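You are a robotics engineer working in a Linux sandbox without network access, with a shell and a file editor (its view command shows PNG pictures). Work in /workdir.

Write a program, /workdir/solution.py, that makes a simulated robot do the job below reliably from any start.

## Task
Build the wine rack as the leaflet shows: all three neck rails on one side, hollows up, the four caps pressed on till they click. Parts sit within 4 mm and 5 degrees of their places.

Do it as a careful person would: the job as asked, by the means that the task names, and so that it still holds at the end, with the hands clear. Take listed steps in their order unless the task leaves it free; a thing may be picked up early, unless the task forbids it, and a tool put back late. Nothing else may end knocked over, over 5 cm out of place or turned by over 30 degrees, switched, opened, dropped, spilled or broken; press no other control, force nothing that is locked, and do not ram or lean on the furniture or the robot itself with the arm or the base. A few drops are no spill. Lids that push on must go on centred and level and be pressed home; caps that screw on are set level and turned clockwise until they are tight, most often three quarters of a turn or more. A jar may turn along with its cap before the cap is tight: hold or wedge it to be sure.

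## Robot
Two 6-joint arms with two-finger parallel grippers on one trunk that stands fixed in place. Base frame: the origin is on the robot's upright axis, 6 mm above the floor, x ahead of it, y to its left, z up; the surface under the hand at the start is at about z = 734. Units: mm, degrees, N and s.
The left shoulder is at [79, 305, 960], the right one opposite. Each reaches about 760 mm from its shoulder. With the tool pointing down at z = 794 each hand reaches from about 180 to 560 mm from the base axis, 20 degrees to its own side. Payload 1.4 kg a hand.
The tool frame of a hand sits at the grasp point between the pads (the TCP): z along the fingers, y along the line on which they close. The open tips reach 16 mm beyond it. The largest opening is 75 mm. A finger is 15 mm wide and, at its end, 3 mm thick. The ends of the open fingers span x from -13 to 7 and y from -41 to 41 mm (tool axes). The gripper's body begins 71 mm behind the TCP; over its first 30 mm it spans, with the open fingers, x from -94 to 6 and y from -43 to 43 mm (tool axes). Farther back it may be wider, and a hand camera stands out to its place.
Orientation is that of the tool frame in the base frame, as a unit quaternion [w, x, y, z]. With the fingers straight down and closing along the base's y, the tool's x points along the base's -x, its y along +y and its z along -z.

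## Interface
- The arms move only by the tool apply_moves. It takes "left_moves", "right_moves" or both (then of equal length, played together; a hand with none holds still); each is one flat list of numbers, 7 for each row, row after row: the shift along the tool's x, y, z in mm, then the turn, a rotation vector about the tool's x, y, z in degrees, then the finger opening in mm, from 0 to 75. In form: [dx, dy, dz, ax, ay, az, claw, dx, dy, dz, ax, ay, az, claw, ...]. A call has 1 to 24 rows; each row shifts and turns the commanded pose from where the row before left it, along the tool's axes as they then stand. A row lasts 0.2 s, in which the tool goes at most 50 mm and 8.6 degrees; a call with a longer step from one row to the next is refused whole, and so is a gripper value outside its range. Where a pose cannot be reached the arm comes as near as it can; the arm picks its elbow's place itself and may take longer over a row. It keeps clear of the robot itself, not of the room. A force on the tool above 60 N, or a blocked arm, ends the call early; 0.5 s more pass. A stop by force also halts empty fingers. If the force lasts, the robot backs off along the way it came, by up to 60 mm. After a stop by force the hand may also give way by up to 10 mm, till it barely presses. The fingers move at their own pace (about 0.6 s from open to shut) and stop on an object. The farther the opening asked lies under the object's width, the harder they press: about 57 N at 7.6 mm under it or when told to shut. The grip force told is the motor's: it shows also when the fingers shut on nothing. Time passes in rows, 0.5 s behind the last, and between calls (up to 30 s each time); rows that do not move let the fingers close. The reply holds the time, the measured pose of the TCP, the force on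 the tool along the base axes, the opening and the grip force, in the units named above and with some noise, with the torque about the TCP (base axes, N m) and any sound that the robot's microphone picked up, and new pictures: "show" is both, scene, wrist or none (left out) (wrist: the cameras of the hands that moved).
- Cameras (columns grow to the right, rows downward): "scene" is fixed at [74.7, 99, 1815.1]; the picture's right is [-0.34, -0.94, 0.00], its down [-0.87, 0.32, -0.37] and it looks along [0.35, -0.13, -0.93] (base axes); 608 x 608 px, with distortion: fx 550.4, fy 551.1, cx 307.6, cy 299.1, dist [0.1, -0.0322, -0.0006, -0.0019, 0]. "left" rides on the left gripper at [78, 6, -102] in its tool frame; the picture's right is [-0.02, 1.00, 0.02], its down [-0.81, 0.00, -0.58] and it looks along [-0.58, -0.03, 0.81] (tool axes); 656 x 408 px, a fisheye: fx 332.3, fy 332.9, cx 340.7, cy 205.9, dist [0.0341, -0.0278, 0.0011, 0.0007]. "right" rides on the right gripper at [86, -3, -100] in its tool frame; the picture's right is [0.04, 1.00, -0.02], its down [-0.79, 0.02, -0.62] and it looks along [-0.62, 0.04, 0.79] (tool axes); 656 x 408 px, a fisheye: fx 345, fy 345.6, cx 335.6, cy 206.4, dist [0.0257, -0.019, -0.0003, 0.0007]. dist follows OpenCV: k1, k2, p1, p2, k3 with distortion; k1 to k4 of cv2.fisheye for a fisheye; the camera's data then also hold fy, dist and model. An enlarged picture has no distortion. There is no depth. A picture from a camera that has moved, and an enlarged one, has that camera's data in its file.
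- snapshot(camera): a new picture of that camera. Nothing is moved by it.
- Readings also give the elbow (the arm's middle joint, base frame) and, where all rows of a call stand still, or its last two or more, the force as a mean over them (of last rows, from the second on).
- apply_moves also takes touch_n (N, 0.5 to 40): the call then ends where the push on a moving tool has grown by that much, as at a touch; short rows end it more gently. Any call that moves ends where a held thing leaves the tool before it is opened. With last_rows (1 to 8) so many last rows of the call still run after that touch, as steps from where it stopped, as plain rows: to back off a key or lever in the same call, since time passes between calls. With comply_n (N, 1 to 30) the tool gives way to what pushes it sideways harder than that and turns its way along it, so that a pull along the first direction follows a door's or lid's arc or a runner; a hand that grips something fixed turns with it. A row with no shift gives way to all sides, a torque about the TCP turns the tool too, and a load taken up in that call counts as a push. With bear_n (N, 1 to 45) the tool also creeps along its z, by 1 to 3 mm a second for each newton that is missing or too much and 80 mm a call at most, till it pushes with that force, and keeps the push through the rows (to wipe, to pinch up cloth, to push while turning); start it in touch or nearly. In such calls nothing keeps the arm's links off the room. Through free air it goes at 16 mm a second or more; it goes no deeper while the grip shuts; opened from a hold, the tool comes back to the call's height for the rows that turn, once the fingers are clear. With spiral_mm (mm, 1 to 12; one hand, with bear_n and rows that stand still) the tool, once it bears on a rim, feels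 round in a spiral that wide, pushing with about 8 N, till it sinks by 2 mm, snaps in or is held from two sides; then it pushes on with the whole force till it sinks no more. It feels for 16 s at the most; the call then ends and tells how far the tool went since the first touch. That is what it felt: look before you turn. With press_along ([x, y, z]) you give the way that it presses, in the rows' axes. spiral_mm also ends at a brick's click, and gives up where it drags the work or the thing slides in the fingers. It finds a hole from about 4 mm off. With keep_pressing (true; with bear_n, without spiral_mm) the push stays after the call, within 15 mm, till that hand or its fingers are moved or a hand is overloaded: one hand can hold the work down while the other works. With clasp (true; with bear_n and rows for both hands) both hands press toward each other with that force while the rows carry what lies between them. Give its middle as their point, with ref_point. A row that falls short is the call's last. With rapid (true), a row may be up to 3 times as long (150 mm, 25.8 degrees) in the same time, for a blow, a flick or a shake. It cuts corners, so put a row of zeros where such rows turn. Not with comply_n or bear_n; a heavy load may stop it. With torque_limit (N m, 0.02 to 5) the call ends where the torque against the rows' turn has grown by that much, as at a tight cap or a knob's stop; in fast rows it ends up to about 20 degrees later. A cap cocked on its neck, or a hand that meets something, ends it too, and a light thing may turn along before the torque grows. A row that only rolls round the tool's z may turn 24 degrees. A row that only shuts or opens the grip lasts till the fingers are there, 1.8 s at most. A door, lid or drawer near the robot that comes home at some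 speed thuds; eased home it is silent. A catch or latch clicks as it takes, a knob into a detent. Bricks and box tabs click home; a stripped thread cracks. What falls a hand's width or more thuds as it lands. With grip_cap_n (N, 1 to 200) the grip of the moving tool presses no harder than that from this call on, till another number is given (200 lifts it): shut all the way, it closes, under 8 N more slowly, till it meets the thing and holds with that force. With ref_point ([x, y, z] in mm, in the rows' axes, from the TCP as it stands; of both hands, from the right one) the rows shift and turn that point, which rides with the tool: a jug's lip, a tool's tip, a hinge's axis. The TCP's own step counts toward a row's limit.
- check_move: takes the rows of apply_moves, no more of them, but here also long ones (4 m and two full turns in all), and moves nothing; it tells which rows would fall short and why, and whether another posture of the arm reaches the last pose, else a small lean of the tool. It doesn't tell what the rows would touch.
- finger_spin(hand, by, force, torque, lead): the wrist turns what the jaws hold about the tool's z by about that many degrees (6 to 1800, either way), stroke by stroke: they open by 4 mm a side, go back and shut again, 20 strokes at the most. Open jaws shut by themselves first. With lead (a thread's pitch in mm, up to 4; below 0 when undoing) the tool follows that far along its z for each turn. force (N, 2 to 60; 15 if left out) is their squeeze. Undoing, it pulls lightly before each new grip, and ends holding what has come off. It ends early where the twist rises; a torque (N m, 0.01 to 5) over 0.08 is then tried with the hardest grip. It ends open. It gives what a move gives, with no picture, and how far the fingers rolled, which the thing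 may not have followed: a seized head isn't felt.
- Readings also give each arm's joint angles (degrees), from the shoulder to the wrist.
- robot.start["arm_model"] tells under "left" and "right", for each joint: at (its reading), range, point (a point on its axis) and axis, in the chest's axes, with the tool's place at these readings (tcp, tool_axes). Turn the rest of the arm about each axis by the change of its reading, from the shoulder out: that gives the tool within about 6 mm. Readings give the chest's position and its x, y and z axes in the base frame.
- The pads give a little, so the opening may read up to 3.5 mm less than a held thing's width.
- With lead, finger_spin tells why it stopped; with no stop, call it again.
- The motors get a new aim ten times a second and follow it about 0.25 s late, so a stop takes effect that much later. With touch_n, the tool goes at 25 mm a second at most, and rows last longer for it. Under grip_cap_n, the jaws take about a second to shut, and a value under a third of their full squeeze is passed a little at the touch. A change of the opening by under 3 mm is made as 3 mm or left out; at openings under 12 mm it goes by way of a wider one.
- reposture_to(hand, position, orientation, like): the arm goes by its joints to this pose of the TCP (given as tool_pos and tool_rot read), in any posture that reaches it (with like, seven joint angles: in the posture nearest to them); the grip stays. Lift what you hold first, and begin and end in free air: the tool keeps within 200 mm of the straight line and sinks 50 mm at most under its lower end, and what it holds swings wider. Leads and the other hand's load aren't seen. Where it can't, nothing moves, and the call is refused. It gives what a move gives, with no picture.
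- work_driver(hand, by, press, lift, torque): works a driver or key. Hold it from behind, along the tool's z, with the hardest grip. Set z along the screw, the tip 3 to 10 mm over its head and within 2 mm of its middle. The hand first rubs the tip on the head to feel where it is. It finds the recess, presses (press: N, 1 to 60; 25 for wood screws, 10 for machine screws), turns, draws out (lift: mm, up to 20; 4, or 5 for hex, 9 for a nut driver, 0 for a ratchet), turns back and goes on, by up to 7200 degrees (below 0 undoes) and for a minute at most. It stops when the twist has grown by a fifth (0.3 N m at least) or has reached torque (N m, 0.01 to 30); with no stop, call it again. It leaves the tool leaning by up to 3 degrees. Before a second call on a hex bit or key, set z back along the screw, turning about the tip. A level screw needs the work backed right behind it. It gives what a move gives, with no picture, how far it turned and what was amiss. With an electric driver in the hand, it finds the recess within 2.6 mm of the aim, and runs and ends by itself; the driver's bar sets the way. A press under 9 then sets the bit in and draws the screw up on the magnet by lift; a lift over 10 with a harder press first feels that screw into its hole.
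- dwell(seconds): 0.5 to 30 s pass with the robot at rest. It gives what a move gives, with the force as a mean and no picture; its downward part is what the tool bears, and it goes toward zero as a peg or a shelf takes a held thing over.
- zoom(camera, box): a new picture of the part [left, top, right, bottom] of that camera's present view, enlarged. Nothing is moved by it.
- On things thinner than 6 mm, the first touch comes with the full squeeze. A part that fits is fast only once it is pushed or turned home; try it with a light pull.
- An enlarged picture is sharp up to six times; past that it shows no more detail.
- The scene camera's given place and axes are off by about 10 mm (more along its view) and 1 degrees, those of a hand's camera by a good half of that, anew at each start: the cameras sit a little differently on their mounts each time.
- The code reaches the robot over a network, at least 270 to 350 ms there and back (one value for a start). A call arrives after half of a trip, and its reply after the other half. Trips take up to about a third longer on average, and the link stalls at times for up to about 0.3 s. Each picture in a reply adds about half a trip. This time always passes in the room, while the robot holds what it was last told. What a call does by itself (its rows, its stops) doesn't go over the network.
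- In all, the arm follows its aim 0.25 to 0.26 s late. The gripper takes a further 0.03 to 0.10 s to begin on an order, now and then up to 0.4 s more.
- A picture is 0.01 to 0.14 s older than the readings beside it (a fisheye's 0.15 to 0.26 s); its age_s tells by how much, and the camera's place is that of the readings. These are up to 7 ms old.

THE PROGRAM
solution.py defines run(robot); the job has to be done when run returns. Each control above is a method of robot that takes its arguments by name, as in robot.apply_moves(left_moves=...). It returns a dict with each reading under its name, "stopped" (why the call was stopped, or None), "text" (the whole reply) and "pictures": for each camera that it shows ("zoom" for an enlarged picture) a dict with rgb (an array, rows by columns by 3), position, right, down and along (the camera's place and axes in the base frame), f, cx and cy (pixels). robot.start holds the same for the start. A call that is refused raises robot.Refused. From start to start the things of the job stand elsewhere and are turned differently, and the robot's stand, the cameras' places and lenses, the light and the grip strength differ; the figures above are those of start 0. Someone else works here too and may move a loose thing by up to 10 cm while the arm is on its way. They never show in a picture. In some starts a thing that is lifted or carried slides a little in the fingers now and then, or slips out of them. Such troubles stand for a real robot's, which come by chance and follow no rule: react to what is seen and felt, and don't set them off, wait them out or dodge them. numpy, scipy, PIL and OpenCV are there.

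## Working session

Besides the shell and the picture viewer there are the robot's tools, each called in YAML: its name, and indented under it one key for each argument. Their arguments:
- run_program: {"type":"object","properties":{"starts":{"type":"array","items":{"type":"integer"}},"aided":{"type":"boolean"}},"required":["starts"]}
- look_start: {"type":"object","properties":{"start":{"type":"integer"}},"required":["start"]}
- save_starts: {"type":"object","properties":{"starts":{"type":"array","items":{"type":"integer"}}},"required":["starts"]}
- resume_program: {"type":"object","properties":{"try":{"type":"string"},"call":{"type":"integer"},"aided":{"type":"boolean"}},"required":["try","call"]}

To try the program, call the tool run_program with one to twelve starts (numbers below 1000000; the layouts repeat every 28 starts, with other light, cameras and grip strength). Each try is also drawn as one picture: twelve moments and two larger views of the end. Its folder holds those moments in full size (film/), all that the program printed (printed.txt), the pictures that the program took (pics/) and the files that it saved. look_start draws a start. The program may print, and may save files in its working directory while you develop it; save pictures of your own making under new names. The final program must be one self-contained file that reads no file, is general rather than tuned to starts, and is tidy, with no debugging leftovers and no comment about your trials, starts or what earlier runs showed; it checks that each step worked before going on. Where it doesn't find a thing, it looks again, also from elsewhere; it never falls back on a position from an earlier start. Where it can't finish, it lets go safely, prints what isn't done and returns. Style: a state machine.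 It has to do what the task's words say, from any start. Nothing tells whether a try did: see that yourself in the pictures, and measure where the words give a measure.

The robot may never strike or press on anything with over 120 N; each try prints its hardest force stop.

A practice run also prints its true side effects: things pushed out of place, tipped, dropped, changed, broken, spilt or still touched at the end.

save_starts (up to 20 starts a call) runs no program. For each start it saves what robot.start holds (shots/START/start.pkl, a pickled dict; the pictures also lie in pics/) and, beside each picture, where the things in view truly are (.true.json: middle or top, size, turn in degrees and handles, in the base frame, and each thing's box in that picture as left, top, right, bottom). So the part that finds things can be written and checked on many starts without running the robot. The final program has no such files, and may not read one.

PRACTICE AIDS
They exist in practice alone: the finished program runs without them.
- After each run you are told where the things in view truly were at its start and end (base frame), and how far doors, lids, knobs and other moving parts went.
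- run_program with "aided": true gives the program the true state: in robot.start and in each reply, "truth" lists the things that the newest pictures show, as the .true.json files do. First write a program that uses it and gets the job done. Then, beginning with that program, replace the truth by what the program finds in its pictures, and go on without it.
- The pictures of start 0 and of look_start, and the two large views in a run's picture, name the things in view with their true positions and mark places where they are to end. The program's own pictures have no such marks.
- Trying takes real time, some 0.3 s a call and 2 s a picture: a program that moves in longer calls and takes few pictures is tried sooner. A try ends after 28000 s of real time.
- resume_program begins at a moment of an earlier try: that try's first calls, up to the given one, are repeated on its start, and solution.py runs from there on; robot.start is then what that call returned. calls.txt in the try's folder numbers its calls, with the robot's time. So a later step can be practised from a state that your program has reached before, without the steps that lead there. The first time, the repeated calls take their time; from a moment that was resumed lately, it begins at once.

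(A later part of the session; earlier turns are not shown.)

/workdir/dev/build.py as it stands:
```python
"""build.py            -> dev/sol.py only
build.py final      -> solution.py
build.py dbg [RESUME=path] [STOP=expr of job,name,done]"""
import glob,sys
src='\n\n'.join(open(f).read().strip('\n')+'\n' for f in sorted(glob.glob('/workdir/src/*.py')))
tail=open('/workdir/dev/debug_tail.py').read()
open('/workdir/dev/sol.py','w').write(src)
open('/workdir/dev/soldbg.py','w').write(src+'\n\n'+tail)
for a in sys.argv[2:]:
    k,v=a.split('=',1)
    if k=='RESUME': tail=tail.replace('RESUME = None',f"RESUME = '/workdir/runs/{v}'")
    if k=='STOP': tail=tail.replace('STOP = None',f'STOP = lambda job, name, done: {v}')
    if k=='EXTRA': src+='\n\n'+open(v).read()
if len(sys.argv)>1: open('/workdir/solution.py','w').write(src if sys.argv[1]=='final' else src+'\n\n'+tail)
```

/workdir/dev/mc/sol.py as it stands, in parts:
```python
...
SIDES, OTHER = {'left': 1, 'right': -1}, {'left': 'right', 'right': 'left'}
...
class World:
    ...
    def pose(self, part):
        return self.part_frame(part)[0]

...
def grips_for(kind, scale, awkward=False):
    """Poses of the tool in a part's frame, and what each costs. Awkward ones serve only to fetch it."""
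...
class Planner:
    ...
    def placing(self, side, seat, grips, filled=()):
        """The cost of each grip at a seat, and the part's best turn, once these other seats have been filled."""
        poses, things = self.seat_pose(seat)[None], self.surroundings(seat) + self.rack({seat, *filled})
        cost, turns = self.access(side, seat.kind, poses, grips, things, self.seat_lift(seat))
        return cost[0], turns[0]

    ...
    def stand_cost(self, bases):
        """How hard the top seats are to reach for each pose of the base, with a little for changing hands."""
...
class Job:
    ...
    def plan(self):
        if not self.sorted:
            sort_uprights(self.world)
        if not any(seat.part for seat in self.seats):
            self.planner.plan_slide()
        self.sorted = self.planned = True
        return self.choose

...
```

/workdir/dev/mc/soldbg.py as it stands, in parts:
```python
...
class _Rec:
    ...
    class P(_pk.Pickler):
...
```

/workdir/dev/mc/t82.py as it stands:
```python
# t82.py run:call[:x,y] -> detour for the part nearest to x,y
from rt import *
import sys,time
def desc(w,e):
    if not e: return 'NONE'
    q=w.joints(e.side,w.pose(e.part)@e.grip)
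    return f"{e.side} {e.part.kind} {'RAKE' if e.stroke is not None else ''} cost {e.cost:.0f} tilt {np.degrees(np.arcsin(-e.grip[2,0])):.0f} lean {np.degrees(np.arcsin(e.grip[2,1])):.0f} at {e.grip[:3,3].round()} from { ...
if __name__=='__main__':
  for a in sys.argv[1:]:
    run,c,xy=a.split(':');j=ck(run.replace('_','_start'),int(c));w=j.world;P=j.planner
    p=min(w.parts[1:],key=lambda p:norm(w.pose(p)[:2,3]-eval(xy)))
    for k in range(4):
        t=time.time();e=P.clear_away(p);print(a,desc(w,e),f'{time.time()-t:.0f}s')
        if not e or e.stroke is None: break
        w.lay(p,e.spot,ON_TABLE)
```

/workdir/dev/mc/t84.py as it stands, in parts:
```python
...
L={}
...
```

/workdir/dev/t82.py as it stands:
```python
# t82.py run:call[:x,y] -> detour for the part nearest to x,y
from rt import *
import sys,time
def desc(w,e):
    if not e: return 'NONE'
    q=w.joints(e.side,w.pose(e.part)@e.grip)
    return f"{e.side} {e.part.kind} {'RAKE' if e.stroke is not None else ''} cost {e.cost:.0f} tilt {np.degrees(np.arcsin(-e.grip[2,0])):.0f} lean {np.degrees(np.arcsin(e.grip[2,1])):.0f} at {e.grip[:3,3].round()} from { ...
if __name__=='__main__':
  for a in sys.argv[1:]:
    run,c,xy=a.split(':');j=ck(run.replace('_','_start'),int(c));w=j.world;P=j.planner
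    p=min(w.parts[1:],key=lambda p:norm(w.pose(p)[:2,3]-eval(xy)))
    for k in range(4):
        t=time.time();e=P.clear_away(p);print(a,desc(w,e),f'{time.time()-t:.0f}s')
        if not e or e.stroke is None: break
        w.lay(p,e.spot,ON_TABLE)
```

```bash
cat /tmp/mc22?.txt | cut -c1-200
```

```text
ok   0 22 98s ~cR2 | ~sR7. ~bR9..... PUSH(bottle rail,[496. 294.])........ SLIP(neck rail,[415. 275.]).......
ok   2 22 86s | ~cL5 ~cL17. PUSH(bottle rail,[665. 305.]) ~bL14...... SLIP(upturned neck rail,[338. 479.]) ~uL2 ~fL504..............
ok   4 22 110s ~sR2 | ~cL3 ~cL4. ~bL15...... SLIP(neck rail,[400. 457.])....... PUSH(bottle rail,[520. 417.]).......
ok   6 22 74s | ~cR23. ~nL11...... SLIP(fallen bottle rail,[345. 318.]) ~fL13........ PUSH(side tie,[ 378. -198.]). ~sR3.....
ok   8 22 113s ~sR2 | ~nL29 ~bL15 ~cR6 ~cR5........ SLIP(fallen bottle rail,[383. 437.]) ~fL3..... PUSH(neck rail,[ 237. -209.])........
ok   10 22 117s ~nR14 ~bL12 ~sR3 ~cR10.. SLIP(bottle rail,[373. 356.]) PUSH(bottle rail,[399. 351.])...................
ok   12 22 94s | ~cR10 ~cL3. ~nL8...... SLIP(fallen neck rail,[500. 383.]).. ~fL8..... PUSH(bottle rail,[454. 421.]).......
ok   14 22 102s | ~cL2 RAKEc. PUSH(bottle rail,[162. 585.])...... SLIP(fallen neck rail,[182. 604.]) ~fL6..............
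ok   16 22 84s ~sR5 | RAKEs ~sR9............ PUSH(neck rail,[432. 414.]).. SLIP(bottle rail,[570. 489.]).......
ok   18 22 80s | ~cL2. ~bL19............. SLIP(bottle rail,[450. 437.])... PUSH(cap,[ 392. -136.])....
ok   20 22 94s ~sL9. ~bL9........... PUSH(neck rail,[283. 501.]).. SLIP(fallen bottle rail,[452. 445.]) ~fL4.......
ok   22 22 99s ~nL3 ~cR1 | ~sR3 ~cR3. ~nL11. SLIP(fallen neck rail,[458. 367.]) ~fL508........... PUSH(bottle rail,[568. 270.])........
ok   1 22 122s ~cR1 | ~bL19 SLIP(upturned bottle rail,[540. 359.]) ~uL22 ~fL515 PUSH(neck rail,[380. 165.]) ~nL2 | ~bR16 ~cR4....................
ok   3 22 101s | ~sR5 ~cR17. PUSH(neck rail,[558. 467.]) ~nL13....... SLIP(upturned bottle rail,[499. 458.]) ~uL2 ~fL4.............
ok   5 22 84s ~cR2 | ~sL13 ~cR20. PUSH(bottle rail,[230. 447.])...................
ok   7 22 133s ~bL2 ~sR3 ~cR2 | ~nL14 CLEAR ~sR4 CLEAR ~bL4 SLIP(bottle rail,[420. 398.]) ~bL19 CLEAR ~nL10 CLEAR ~nL9 CLEAR ~nL14 ~bL24...... PUSH(neck rail,[469. 320.])..............
ok   9 22 95s ~sR1 | ~cL2. SLIP(fallen neck rail,[470. 412.]) ~fL531. ~bL13..... PUSH(neck rail,[602.  28.])..............
ok   11 22 113s | ~nL13...... PUSH(neck rail,[335. 477.])....... SLIP(fallen bottle rail,[418. 480.]) ~fL4........
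ok   13 22 100s ~cR1 | ~nL16 ~sL8. ~bL16...... SLIP(fallen neck rail,[470. 383.]) ~fL11...... PUSH(neck rail,[ 273. -199.])........
ok   15 22 94s | ~nL13 ~cR12.. SLIP(fallen bottle rail,[299. 425.]) ~fL520 ~bL7..... PUSH(neck rail,[317. 352.])..............
ok   17 22 98s ~cR3 |. ~nL7. SLIP(fallen neck rail,[504. 230.]) ~fL7........... PUSH(neck rail,[327. 535.]) ~nL9........
ok   19 22 165s ~nL30 ~sR2 PUSH(cap,[626. 133.]) ~cL2.. SLIP(fallen bottle rail,[272. 525.]) ~fL513 ~bL15...................
```

```bash
sleep 240; tail -qn3 /tmp/mc22?.txt | cut -c1-200; cd /workdir; cat src/50_find.py
```

```text
ok   22 22 99s ~nL3 ~cR1 | ~sR3 ~cR3. ~nL11. SLIP(fallen neck rail,[458. 367.]) ~fL508........... PUSH(bottle rail,[568. 270.])........
ok   24 22 107s ~nL2 | ~bL11 nc ~cR17 nc. nc. nc. nc. nc. nc. nc. nc. SLIP(fallen bottle rail,[447. 365.]) ~fL5 nc. nc. nc. RAKEc ~cR14... PUSH(bottle rail,[629. 450.]) ~bL10.......
ok   26 22 135s | ~nL34 ~cR2 ~cR24 ~cR5. SLIP(neck rail,[553. 134.])............ PUSH(neck rail,[307. 475.])........
ok   23 22 105s ~nL3 ~cR2 | ~sL11 ~cR2...... PUSH(neck rail,[348. 373.])....... SLIP(neck rail,[542. 459.]) ~nL10........
ok   25 22 92s ~sR1 | ~nL10 PUSH(cap,[669. -92.]) ~cR16....... SLIP(fallen neck rail,[462. 341.]) ~fL9...... ~nL12........
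ok   27 22 75s | ~cL15 ~cL3. PUSH(bottle rail,[473. 572.])............. SLIP(fallen bottle rail,[465. 586.]) ~fL4.......
# ---------------------------------------------------------------- finding the parts

CELL = 3.
MAP = np.stack(np.meshgrid(np.arange(60, 1020, CELL), np.arange(-690, 900, CELL), indexing='ij'), -1)
HOLDER_HEIGHT, HOLDER_PITCH = 8., 56.      # of the plate that the uprights come on


def table_redness(views):
    """The redness under which one camera shows the table, its least red large area."""
    counts, bins = np.histogram(np.concatenate([view.redness()[view.open] for view in views]), 150, (-1.2, .3))
    counts = ndimage.gaussian_filter1d(counts.astype(float), 3)
    peaks = (counts == ndimage.maximum_filter1d(counts, 15)) & (counts > .15 * counts.max())
    return bins[np.argmax(peaks)] + .13


def cover_map(world, views, height):
    """For each cell: 0 where bare table shows, 1 where only unknown things do, NaN where nothing does."""
    points = np.dstack([MAP, np.full(MAP.shape[:2], world.table + height)]).astype(np.float32)
    shown = [view.lookup(view.open * (1 + view.bare.astype(np.uint8)), view.project(points)) for view in views]
    cover = np.where(np.max(shown, 0) == 2, 0, np.nan).astype(np.float32)
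    cover[MAP[..., 0] < SHELF.high[0] + 20] = np.nan
    for value, code in ((0, 2), (1, 1)):
        for view, codes in zip(views, shown):
            ask = np.isnan(cover) & (codes == code)
            ask[ask] = ~world.hidden(view.pose[:3, 3], points[ask])
            cover[ask] = value
    return cover


def on_map(values, points):
    i = np.clip((points[..., :2] - MAP[0, 0]) / CELL + .5, 0, np.array(values.shape) - 1).astype(int)
    return values[i[..., 0], i[..., 1]]


def distance_to(cells):
    """Signed distance of each cell from a region of the map."""
    outer, inner = (cv2.distanceTransform(c.astype(np.uint8), cv2.DIST_L2, 5) for c in (~cells, cells))
    return CELL * np.clip(outer - inner, -1e3, 1e3)


def box_mean(image, length, width, yaw):
    """The mean of a map over a turned rectangle round each cell."""
    n = int(np.hypot(length, width) / 2 / CELL)
    offsets = CELL * np.stack(np.mgrid[-n:n + 1, -n:n + 1], -1) @ turn('z', yaw)[:2, :2]
    kernel = (np.abs(offsets) <= (length / 2, width / 2)).all(-1).astype(np.float32)
    return cv2.filter2D(image, -1, kernel / kernel.sum())


def footprint(cover, size, yaw, rim):
    """For each cell: the cover inside a rectangle of this size, and in a band round it."""
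    inner, tight, wide = (box_mean(cover, *(size + extra), yaw) for extra in (-rim, rim, 3 * rim))
    share = float(np.prod(size + rim) / np.prod(size + 3 * rim))
    return inner, (wide - share * tight) / (1 - share)


def edge_score(kind, poses, scale, views, pieces, smeared, hidden=None):
    """For each pose of a part: how much of its outline, less what is hidden, lies on edges of the pictures."""
    edges = SHAPES[kind].edges
    found = expected = 0
    for view in views:
        in_camera = inv(view.pose) @ poses
        eyes = -(in_camera[:, None, :3, 3] @ in_camera[:, :3, :3])[:, 0] / scale
        shown, bounding = visible_pieces(edges, eyes, view.focal[0])
        sums = np.cumsum(shown * (.5 + .5 * bounding) * norm(edges[:, 1]))
        ends = sums[len(edges) - 1::len(edges)]
        lengths = np.diff(ends, prepend=0)
        picks = np.searchsorted(sums, ends[:, None] - lengths[:, None] * (np.arange(pieces) + .5) / pieces)
        middle, step = (edges[:, k][picks % len(edges)] * scale for k in (0, 1))
        uv = view.pixels(carry(in_camera, middle))
        direction = view.pixels(carry(in_camera, middle + unit(step))) - uv
        weight = view.lookup(view.open, uv) * norm(direction) / pieces
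        if hidden:
            weight[weight > 0] *= ~hidden(view.pose[:3, 3], carry(poses, middle)[weight > 0])
        found += (weight * view.edge_support(uv, direction, smeared)).sum(1)
        expected += weight.sum(1)
    return found / (expected + .3)


def edge_scores(world, kind, poses, views, pieces, smeared=True):
    return in_batches(lambda some: edge_score(kind, some, world.scale, views, pieces, smeared), poses, 300)


def climb(world, kind, poses, views, aslant=False):
    """Nudges poses ever less to where their outlines fit, dropping the poorer ones. Gives the best score and pose."""
    (length, _, height), rounds, count = SHAPES[kind].size, 5 + len(poses) // 4, 40 + 10 * len(poses)
    for width, kept in zip(np.geomspace(5, .35, rounds), np.geomspace(len(poses), 1, rounds).astype(int)):
        steps = np.hstack([np.zeros((6, 1, kept)), width * world.random.normal(size=(6, count // kept, kept))])
        (x, y, yaw), (z, pitch, roll) = steps[:3], aslant * steps[3:]
        if kind not in ROUND:   # some tries go far lengthwise, where the outline tells least
            far = world.random.random(x.shape) < width / 8
            x, (y, z, yaw, pitch, roll) = x * (1 + 2 * far), np.array([y, z, yaw, pitch, roll]) * ~far
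        tries = (poses[:kept] @ shift(x, y, z + height / 2) @ turn('z', yaw * 100 / max(length, 40))
                 @ turn('y', pitch / 2) @ turn('x', 2 * roll * (proper(kind) in BARS)) @ shift(z=-height / 2))
        score = edge_scores(world, kind, tries.reshape(-1, 4, 4), views, 100, width > 1.5).reshape(len(tries), -1)
        order = np.argsort(-score.max(0))
        poses = tries[score.argmax(0)[order], order]
    return score.max(), poses[0]


def guess_base(world, view):
    """The large rectangle with bare table round it that is most like the base: score and pose."""
    yaws = np.arange(0, 180, 6)
    cover = np.nan_to_num(cover_map(world, [view], BOARD), nan=.55)
    prints = (footprint(cover, SHAPES['base'].size[:2] * world.scale, yaw, 24) for yaw in yaws)
    score = np.array([2 * inside[::2, ::2] - around[::2, ::2] - 1 for inside, around in prints])
    k, i, j = np.unravel_index(np.argsort(-score, axis=None)[:1500], score.shape)
    poses = shift(*MAP[2 * i, 2 * j].T, world.table) @ turn('z', yaws[k])
    score = score[k, i, j] + edge_scores(world, 'base', poses, [view], 80)
    return score.max(), poses[score.argmax()]


def lies_aslant(pose):
    return pose[2, 2] < 1 - 1e-9


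def vacant(world, poses):
    return world.distance(poses[..., :3, 3] + 10 * Z, world.resting()) > 7


def search(world, kinds, views, cover, floor):
    """Yields (pose, kind) for parts of these kinds on the covered cells, the clearest first."""
    size = SHAPES[kinds[0]].size[:2] * world.scale
    cover, places = np.nan_to_num(cover, nan=.8), []
    for yaw in range(0, 180, 180 if kinds[0] in ROUND else 3):
        inside, around = footprint(cover, size, yaw, 8)
        fit = (inside > .88) & ((around < .85) | (floor > 0))
        places.append(np.c_[MAP[fit], np.full(fit.sum(), yaw), around[fit] + world.random.random(fit.sum())])
    places = np.concatenate(places)
    x, y, yaw, _ = places[np.argsort(places[:, 3])[:20000]].T
    poses = shift(x, y, world.table + on_map(floor, np.c_[x, y])) @ turn('z', yaw)
    poses = poses[vacant(world, poses)]
    score = edge_scores(world, kinds[0], poses, views, 24)
    while len(poses):
        best = score.argmax()
        fit = max(((*climb(world, kind, poses[[best]], views), kind) for kind in kinds), key=lambda f: f[0])
        yield fit[1:]
        apart = (np.abs(carry(inv(fit[1]), poses[:, :3, 3])[:, :2]) > .9 * size).any(1)
        apart[best] = False
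        poses, score = poses[apart], score[apart]


def search_dropped(world, kinds, views, cells):
    """Yields (pose, kind) for a part that lies over these cells on any side, level or aslant on other things."""
    def guesses(kind, aslant, n=30000):
        length, _, height = SHAPES[kind].size * world.scale
        spine = np.outer(np.linspace(-.42, .42, 7), length * X) + height / 2 * Z
        near, far = aslant * np.maximum(0, world.random.uniform(-25, 52, (2, n)))
        yaw, roll, along = world.random.uniform((0, -35, -.4), (360, 35, .4), (n, 3)).T
        poses = (shift(*world.random.choice(cells, n).T, world.table + (near + far) / 2) @ turn('z', yaw)
                 @ shift(along * length) @ turn('y', (near - far) / length / RAD)
                 @ turn('x', aslant * roll * (proper(kind) in BARS)))
        for view in views:
            poses = poses[~view.lookup(view.bare & view.open, view.project(carry(poses, spine))).any(1)]
        return poses[world.distance(carry(poses, spine), world.resting()).min(1) > -4][:3000]

    for aslant in (False, True)[:1 + (proper(kinds[0]) != 'cap')]:
        seeds = []
        for kind in kinds:
            poses = np.concatenate([guesses(kind, aslant) for _ in range(4)])
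            for pieces, kept in ((24, 600), (100, 40)):
                poses = poses[np.argsort(-edge_scores(world, kind, poses, views, pieces))[:kept]]
            if len(poses):
                seeds.append(climb(world, kind, poses, views, aslant)[1])
        for kind in kinds if seeds else ():     # one side may be mistaken for another
            yield climb(world, kind, np.array(4 * seeds), views, aslant)[1], kind


class Room:
    """Distance maps of what is not a part: the table's rim, the uprights' holder, tall things, the wall."""

    def __init__(self, cover, uprights):
        regions, _ = ndimage.label(distance_to(cover == 0) < -8)
        sizes = np.bincount(regions.ravel())
        bare = MAP[(regions > 0) & (sizes[regions] > .05 * sizes[1:].max())]
        corners = cv2.boxPoints(cv2.minAreaRect(bare.astype(np.float32)))
        middles = (corners + np.roll(corners, 1, 0)) / 2
        normals = unit(middles - corners.mean(0))
        beyond = MAP @ normals.T - (middles * normals).sum(1) - 8
        self.rim = -beyond.max(-1)
        large = distance_to(distance_to((cover == 1) & (self.rim > 0)) < -33) < 38
        cells = np.zeros(cover.shape, bool)
        for place in uprights:
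            cells |= norm(MAP - place[:2]) < 75
        self.holder = distance_to(ndimage.binary_opening(cells & (cover != 0) & (self.rim > 0), np.ones((15, 15))))
        self.tall = distance_to(large & (cover != 0) & ~cells)
        self.wall = -beyond[..., normals[:, 1].argmax()]


def calibrate_cameras(world, views):
    """Fits the fingers in the mean of each camera's pictures, where all else is washed out."""
    for side in SIDES:
        own = [view for view in views if view.side == side]
        mean = copy.copy(own[0])
        mean.rgb, mean.gap = np.mean([view.rgb for view in own], 0), np.mean([view.gap for view in own])
        mean.grain = np.inf     # lifted shadows would make the dark fingers look thinner
        world.mounts[side] = inv(mean.reading) @ mean.pose
        world.observe(mean)
        for view in own:
            view.mask_hand(world.mount(side))
        world.table_redness[side] = table_redness(own)
        for view in own:
            world.prepare(view)


def find_base(world, views):
    """Finds the base with each hand's camera, and by it the errors of both arms. None if it doesn't show."""
    def fit(own, doubt=0):
        length, share = np.transpose([world.observe(view, doubt)[twins[-1]] for view in own])
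        return length @ share / (length.sum() + 1)

    twins = []
    for side in SIDES:
        world.parts.clear()
        _, poses, own = zip(*sorted(((*guess_base(world, view), view) for view in views if view.side == side),
                                    key=lambda guess: -guess[0]))
        seeds = [(world.pose(twin), 0) for twin in twins] + [(poses[i], i) for i in range(4)]
        twins.append(world.add('base', poses[0], 0))
        prior, fits = (world.x, world.cov), []
        for pose, first in seeds:
            world.x, world.cov = (values.copy() for values in prior)
            world.lay(twins[-1], pose, 25 * ON_TABLE)
            fit(own[first:] + own[:first], 12)
            fits.append((fit(own, 4), twins[-1].anchor, world.x, world.cov))
            if fits[-1][0] > .85:
                break
        _, twins[-1].anchor, world.x, world.cov = max(fits, key=lambda trial: trial[0])
    world.fuse(*twins)
    return twins[1] if all(fit([view for view in views if view.side == side]) > .6 for side in SIDES) else None


def lacking(world, kinds):
    return sum(KIT[kind] for kind in kinds) - sum(proper(part.kind) in kinds for part in world.parts)


def places_of(world, kinds):
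    return np.array([world.pose(part)[:2, 3] for part in world.parts if part.kind in kinds])


def find_parts(world, views, known_room=None):
    """Adds the parts of the kit that are still lacking and show in the views. Gives the room round them."""
    for kinds in (RAILS, UPRIGHTS, ('side tie',), ('cap',), ()):
        if not lacking(world, kinds) and (kinds or known_room):
            continue
        cover = cover_map(world, views, 4)
        room = known_room or Room(cover, places_of(world, UPRIGHTS))
        if not kinds:
            return room
        cover[(room.rim < -10) | (room.tall < 5) & (kinds[0] in ('side tie', 'cap'))] = 0
        floor = np.zeros(cover.shape)
        cells = MAP[(distance_to(cover == 1) < -4) & (room.holder > 0) & (room.tall > 0) & (room.rim > 0)]
        sought = [search_dropped(world, [form for form in (*BARS, *FALLEN) if proper(form) == kind], views, cells)
                  for kind in kinds if known_room and len(cells) and lacking(world, (kind,))]
        if kinds == UPRIGHTS:
            cover = cover * cover_map(world, views, SLEEVE)
            floor = HOLDER_HEIGHT * ((room.holder < 0) | (known_room is None))
        fits = [fit for found in (search(world, kinds, views, cover, floor), *sought)
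                for fit in itertools.islice(found, 2 * lacking(world, kinds) + 2)]
        for least in (.58, .38 if kinds == UPRIGHTS else .52):      # the clear ones first, as they may hide the others
            scores = [edge_score(kind, pose[None], world.scale, views, 100, False, world.hidden)[0]
                      - .08 * (kind in FALLEN) - .04 * lies_aslant(pose)
                      for pose, kind in fits if lacking(world, kinds)]
            for score, (pose, kind) in sorted(zip(scores, fits), key=lambda fit: -fit[0]):
                if kind in UPRIGHTS:
                    kind = max(UPRIGHTS, key=lambda twin: lacking(world, (twin,)))
                if score > least and lacking(world, (proper(kind),)) and vacant(world, pose):
                    uneven = 2.5 if lies_aslant(pose) else kind in UPRIGHTS
                    world.add(kind, pose, 1.5 * ON_TABLE + uneven * np.array([0, 0, 1, .4, .4, 0]))


def sort_uprights(world):
    """The uprights look alike, but come in two rows: the lower ones in front, and behind those that take the caps."""
    places, fits = places_of(world, UPRIGHTS), []
    slots = np.transpose(grid((-.5, .5), (-1.5, -.5, .5, 1.5))) * HOLDER_PITCH * world.scale
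    for turned in slots @ turn('z', np.arange(-88, 90, 4))[:, :2, :2]:
        cost = np.minimum(norm(places[:, None] - places.mean(0) - turned), .7 * HOLDER_PITCH) ** 2
        i, j = linear_sum_assignment(cost)
        fits.append((cost[i, j].sum(), (slots[j, 0] > 0).tolist()))
    for part, behind in zip([part for part in world.parts if part.kind in UPRIGHTS], min(fits)[1]):
        part.kind = UPRIGHTS[behind]
```

```bash
cd /workdir/dev; (for s in 23 24; do python t84.py $s 7 8; done > /tmp/mc23a.txt 2>&1 & for s in 25 26; do python t84.py $s 7 8; done > /tmp/mc23b.txt 2>&1; wait); cat /tmp/mc23?.txt | cut -c1-220
```

```text
Still running in the background as job /tmp/bash_jobs.1000/ca6eea664e11 (pid 22655).
```

```bash
cat /tmp/mc23?.txt | cut -c1-220
```

```text
ok   7 23 157s ~cR2 | ~nL17 SLIP(fallen neck rail,[604. 233.]) ~fR545 ~sR4 ~cL3 | ~nR10 ~bL19 CLEAR ~bL6 PUSH(bottle rail,[672. 124.]) ~bL19....................
ok   8 23 162s | ~nL10 ~nL13 ~nL45 CLEAR ~nR3 SLIP(neck rail,[311. 233.]) ~nR4 ~nR5 ~sR5 ~sR15 | CLEAR ~nL4 ~nR8 ~cL20 ~cR15. ~bL11..... PUSH(neck rail,[465. 323.])..............
ok   7 24 142s ~sR3 ~cR2 | CLEAR ~bL4 SLIP(fallen bottle rail,[415. 300.]) | ~nL12 ~bL16 ~fL517 nc. ~bR14 ~bL25........... PUSH(neck rail,[581. 222.]). ~nL6.......
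ok   8 24 131s ~sR2 | ~nL29 ~cR8. ~bL11. SLIP(fallen bottle rail,[477. 348.]) ~fL518 ~bL15..... PUSH(neck rail,[418. 437.])..............
ok   7 25 122s ~bL2 ~sR3 ~cR2 | PUSH(neck rail,[609. 287.]) ~nL15 SLIP(upturned neck rail,[608. 289.]) ~uL11 ~fL520 ~nR16 ~bL18. ~bL24...................
ok   8 25 128s ~sR2 | ~nL28 ~bL14 ~cR6 ~cR5....... SLIP(neck rail,[393. 376.]) PUSH(neck rail,[415. 435.])..............
ok   7 26 133s ~cR2 | ~nL22 ~nL14 CLEAR ~bL4 ~bL19 CLEAR ~sR3 ~bL26 ~cL2.. SLIP(fallen bottle rail,[ 267. -216.]) ~fR513 PUSH(bottle rail,[457. 417.])...................
ok   8 26 185s | ~nL9 ~nL10 ~nL46 ~nR5 CLEAR ~sL2 ~bL11 PUSH(cap,[624. -80.]) ~nL5 ~nR10 SLIP(neck rail,[ 584. -170.]) ~bL3 | CLEAR ~bL5 ~nL14 CLEAR ~sR4 ~nR25 ~cR28............. ~nR17.......
```

```bash
cd /workdir/dev; cat > t103.py <<'E'
from t84 import *
def yaw(B): return round(np.degrees(np.arctan2(B[1,0],B[0,0])))
for seed in map(int,sys.argv[2:]):
    lay=int(sys.argv[1]);run=L[lay][-1-seed%len(L[lay])];j=ck(run,39);w=j.world;P=j.planner;w.random=np.random.default_rng(seed)
    th=P.two_hands;log=[]
    def two(sweep,things):
        g=th(sweep,things);log.append(f"{sweep[-1][:2,3].round().astype(int)}{yaw(sweep[-1])}:{P.stand_cost(sweep[-1:])[0]:.0f}b{20-len(things)}{'+' if g else '-'}");return g
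    P.two_hands=two;j.plan();print(run,round(w.scale,2),w.pose(j.base)[:2,3].round(),yaw(w.pose(j.base)),len(log),*log[:4],'..',log[-1])
    for k in (0,2,4,5):
        print('  ',[(s.kind[0],[min(99,round((P.placing(side,s,g)[0]+c).min())) for side in SIDES]) for s in P.steps[k] for g,c in [grips_for(s.kind,w.scale)]],end='')
    print()
E
python t103.py 8 23 24 & python t103.py 8 25 26; wait
```

```text
041_start232 1.05 [466.  34.] 72 1 [406  34]106:16b2+ .. [406  34]106:16b2+
   [('n', [2, 8]), ('b', [1, 1])]   [('n', [3, 99]), ('b', [1, 1])]   [('n', [5, 99]), ('b', [4, 7])]   [('s', [99, 2]), ('s', [2, 99])]
032_start204 1.04 [466.  34.] 72 1 [396  19]104:14b2+ .. [396  19]104:14b2+
   [('n', [2, 3]), ('b', [1, 1])]   [('n', [2, 99]), ('b', [1, 1])]   [('n', [5, 99]), ('b', [2, 4])]   [('s', [99, 1]), ('s', [2, 99])]
032_start204 1.04 [466.  34.] 72 1 [405  46]104:15b2+ .. [405  46]104:15b2+
   [('n', [2, 8]), ('b', [1, 1])]   [('n', [2, 99]), ('b', [1, 1])]   [('n', [6, 99]), ('b', [2, 5])]   [('s', [99, 2]), ('s', [2, 99])]
045_start260 1.05 [466.  34.] 72 1 [396  36]104:14b2+ .. [396  36]104:14b2+
   [('n', [2, 4]), ('b', [1, 1])]   [('n', [2, 99]), ('b', [1, 1])]   [('n', [6, 99]), ('b', [2, 6])]   [('s', [99, 2]), ('s', [2, 99])]
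```

```bash
cd /workdir; awk 'length>120' src/*.py; cp -r src dev/src_050; python dev/build.py final; cp solution.py dev/final_050.py; python -m pyflakes solution.py 2>&1 | head -5; wc solution.py
```

```text
python3.13: No module named pyflakes
  2322  14850 120640 solution.py
```

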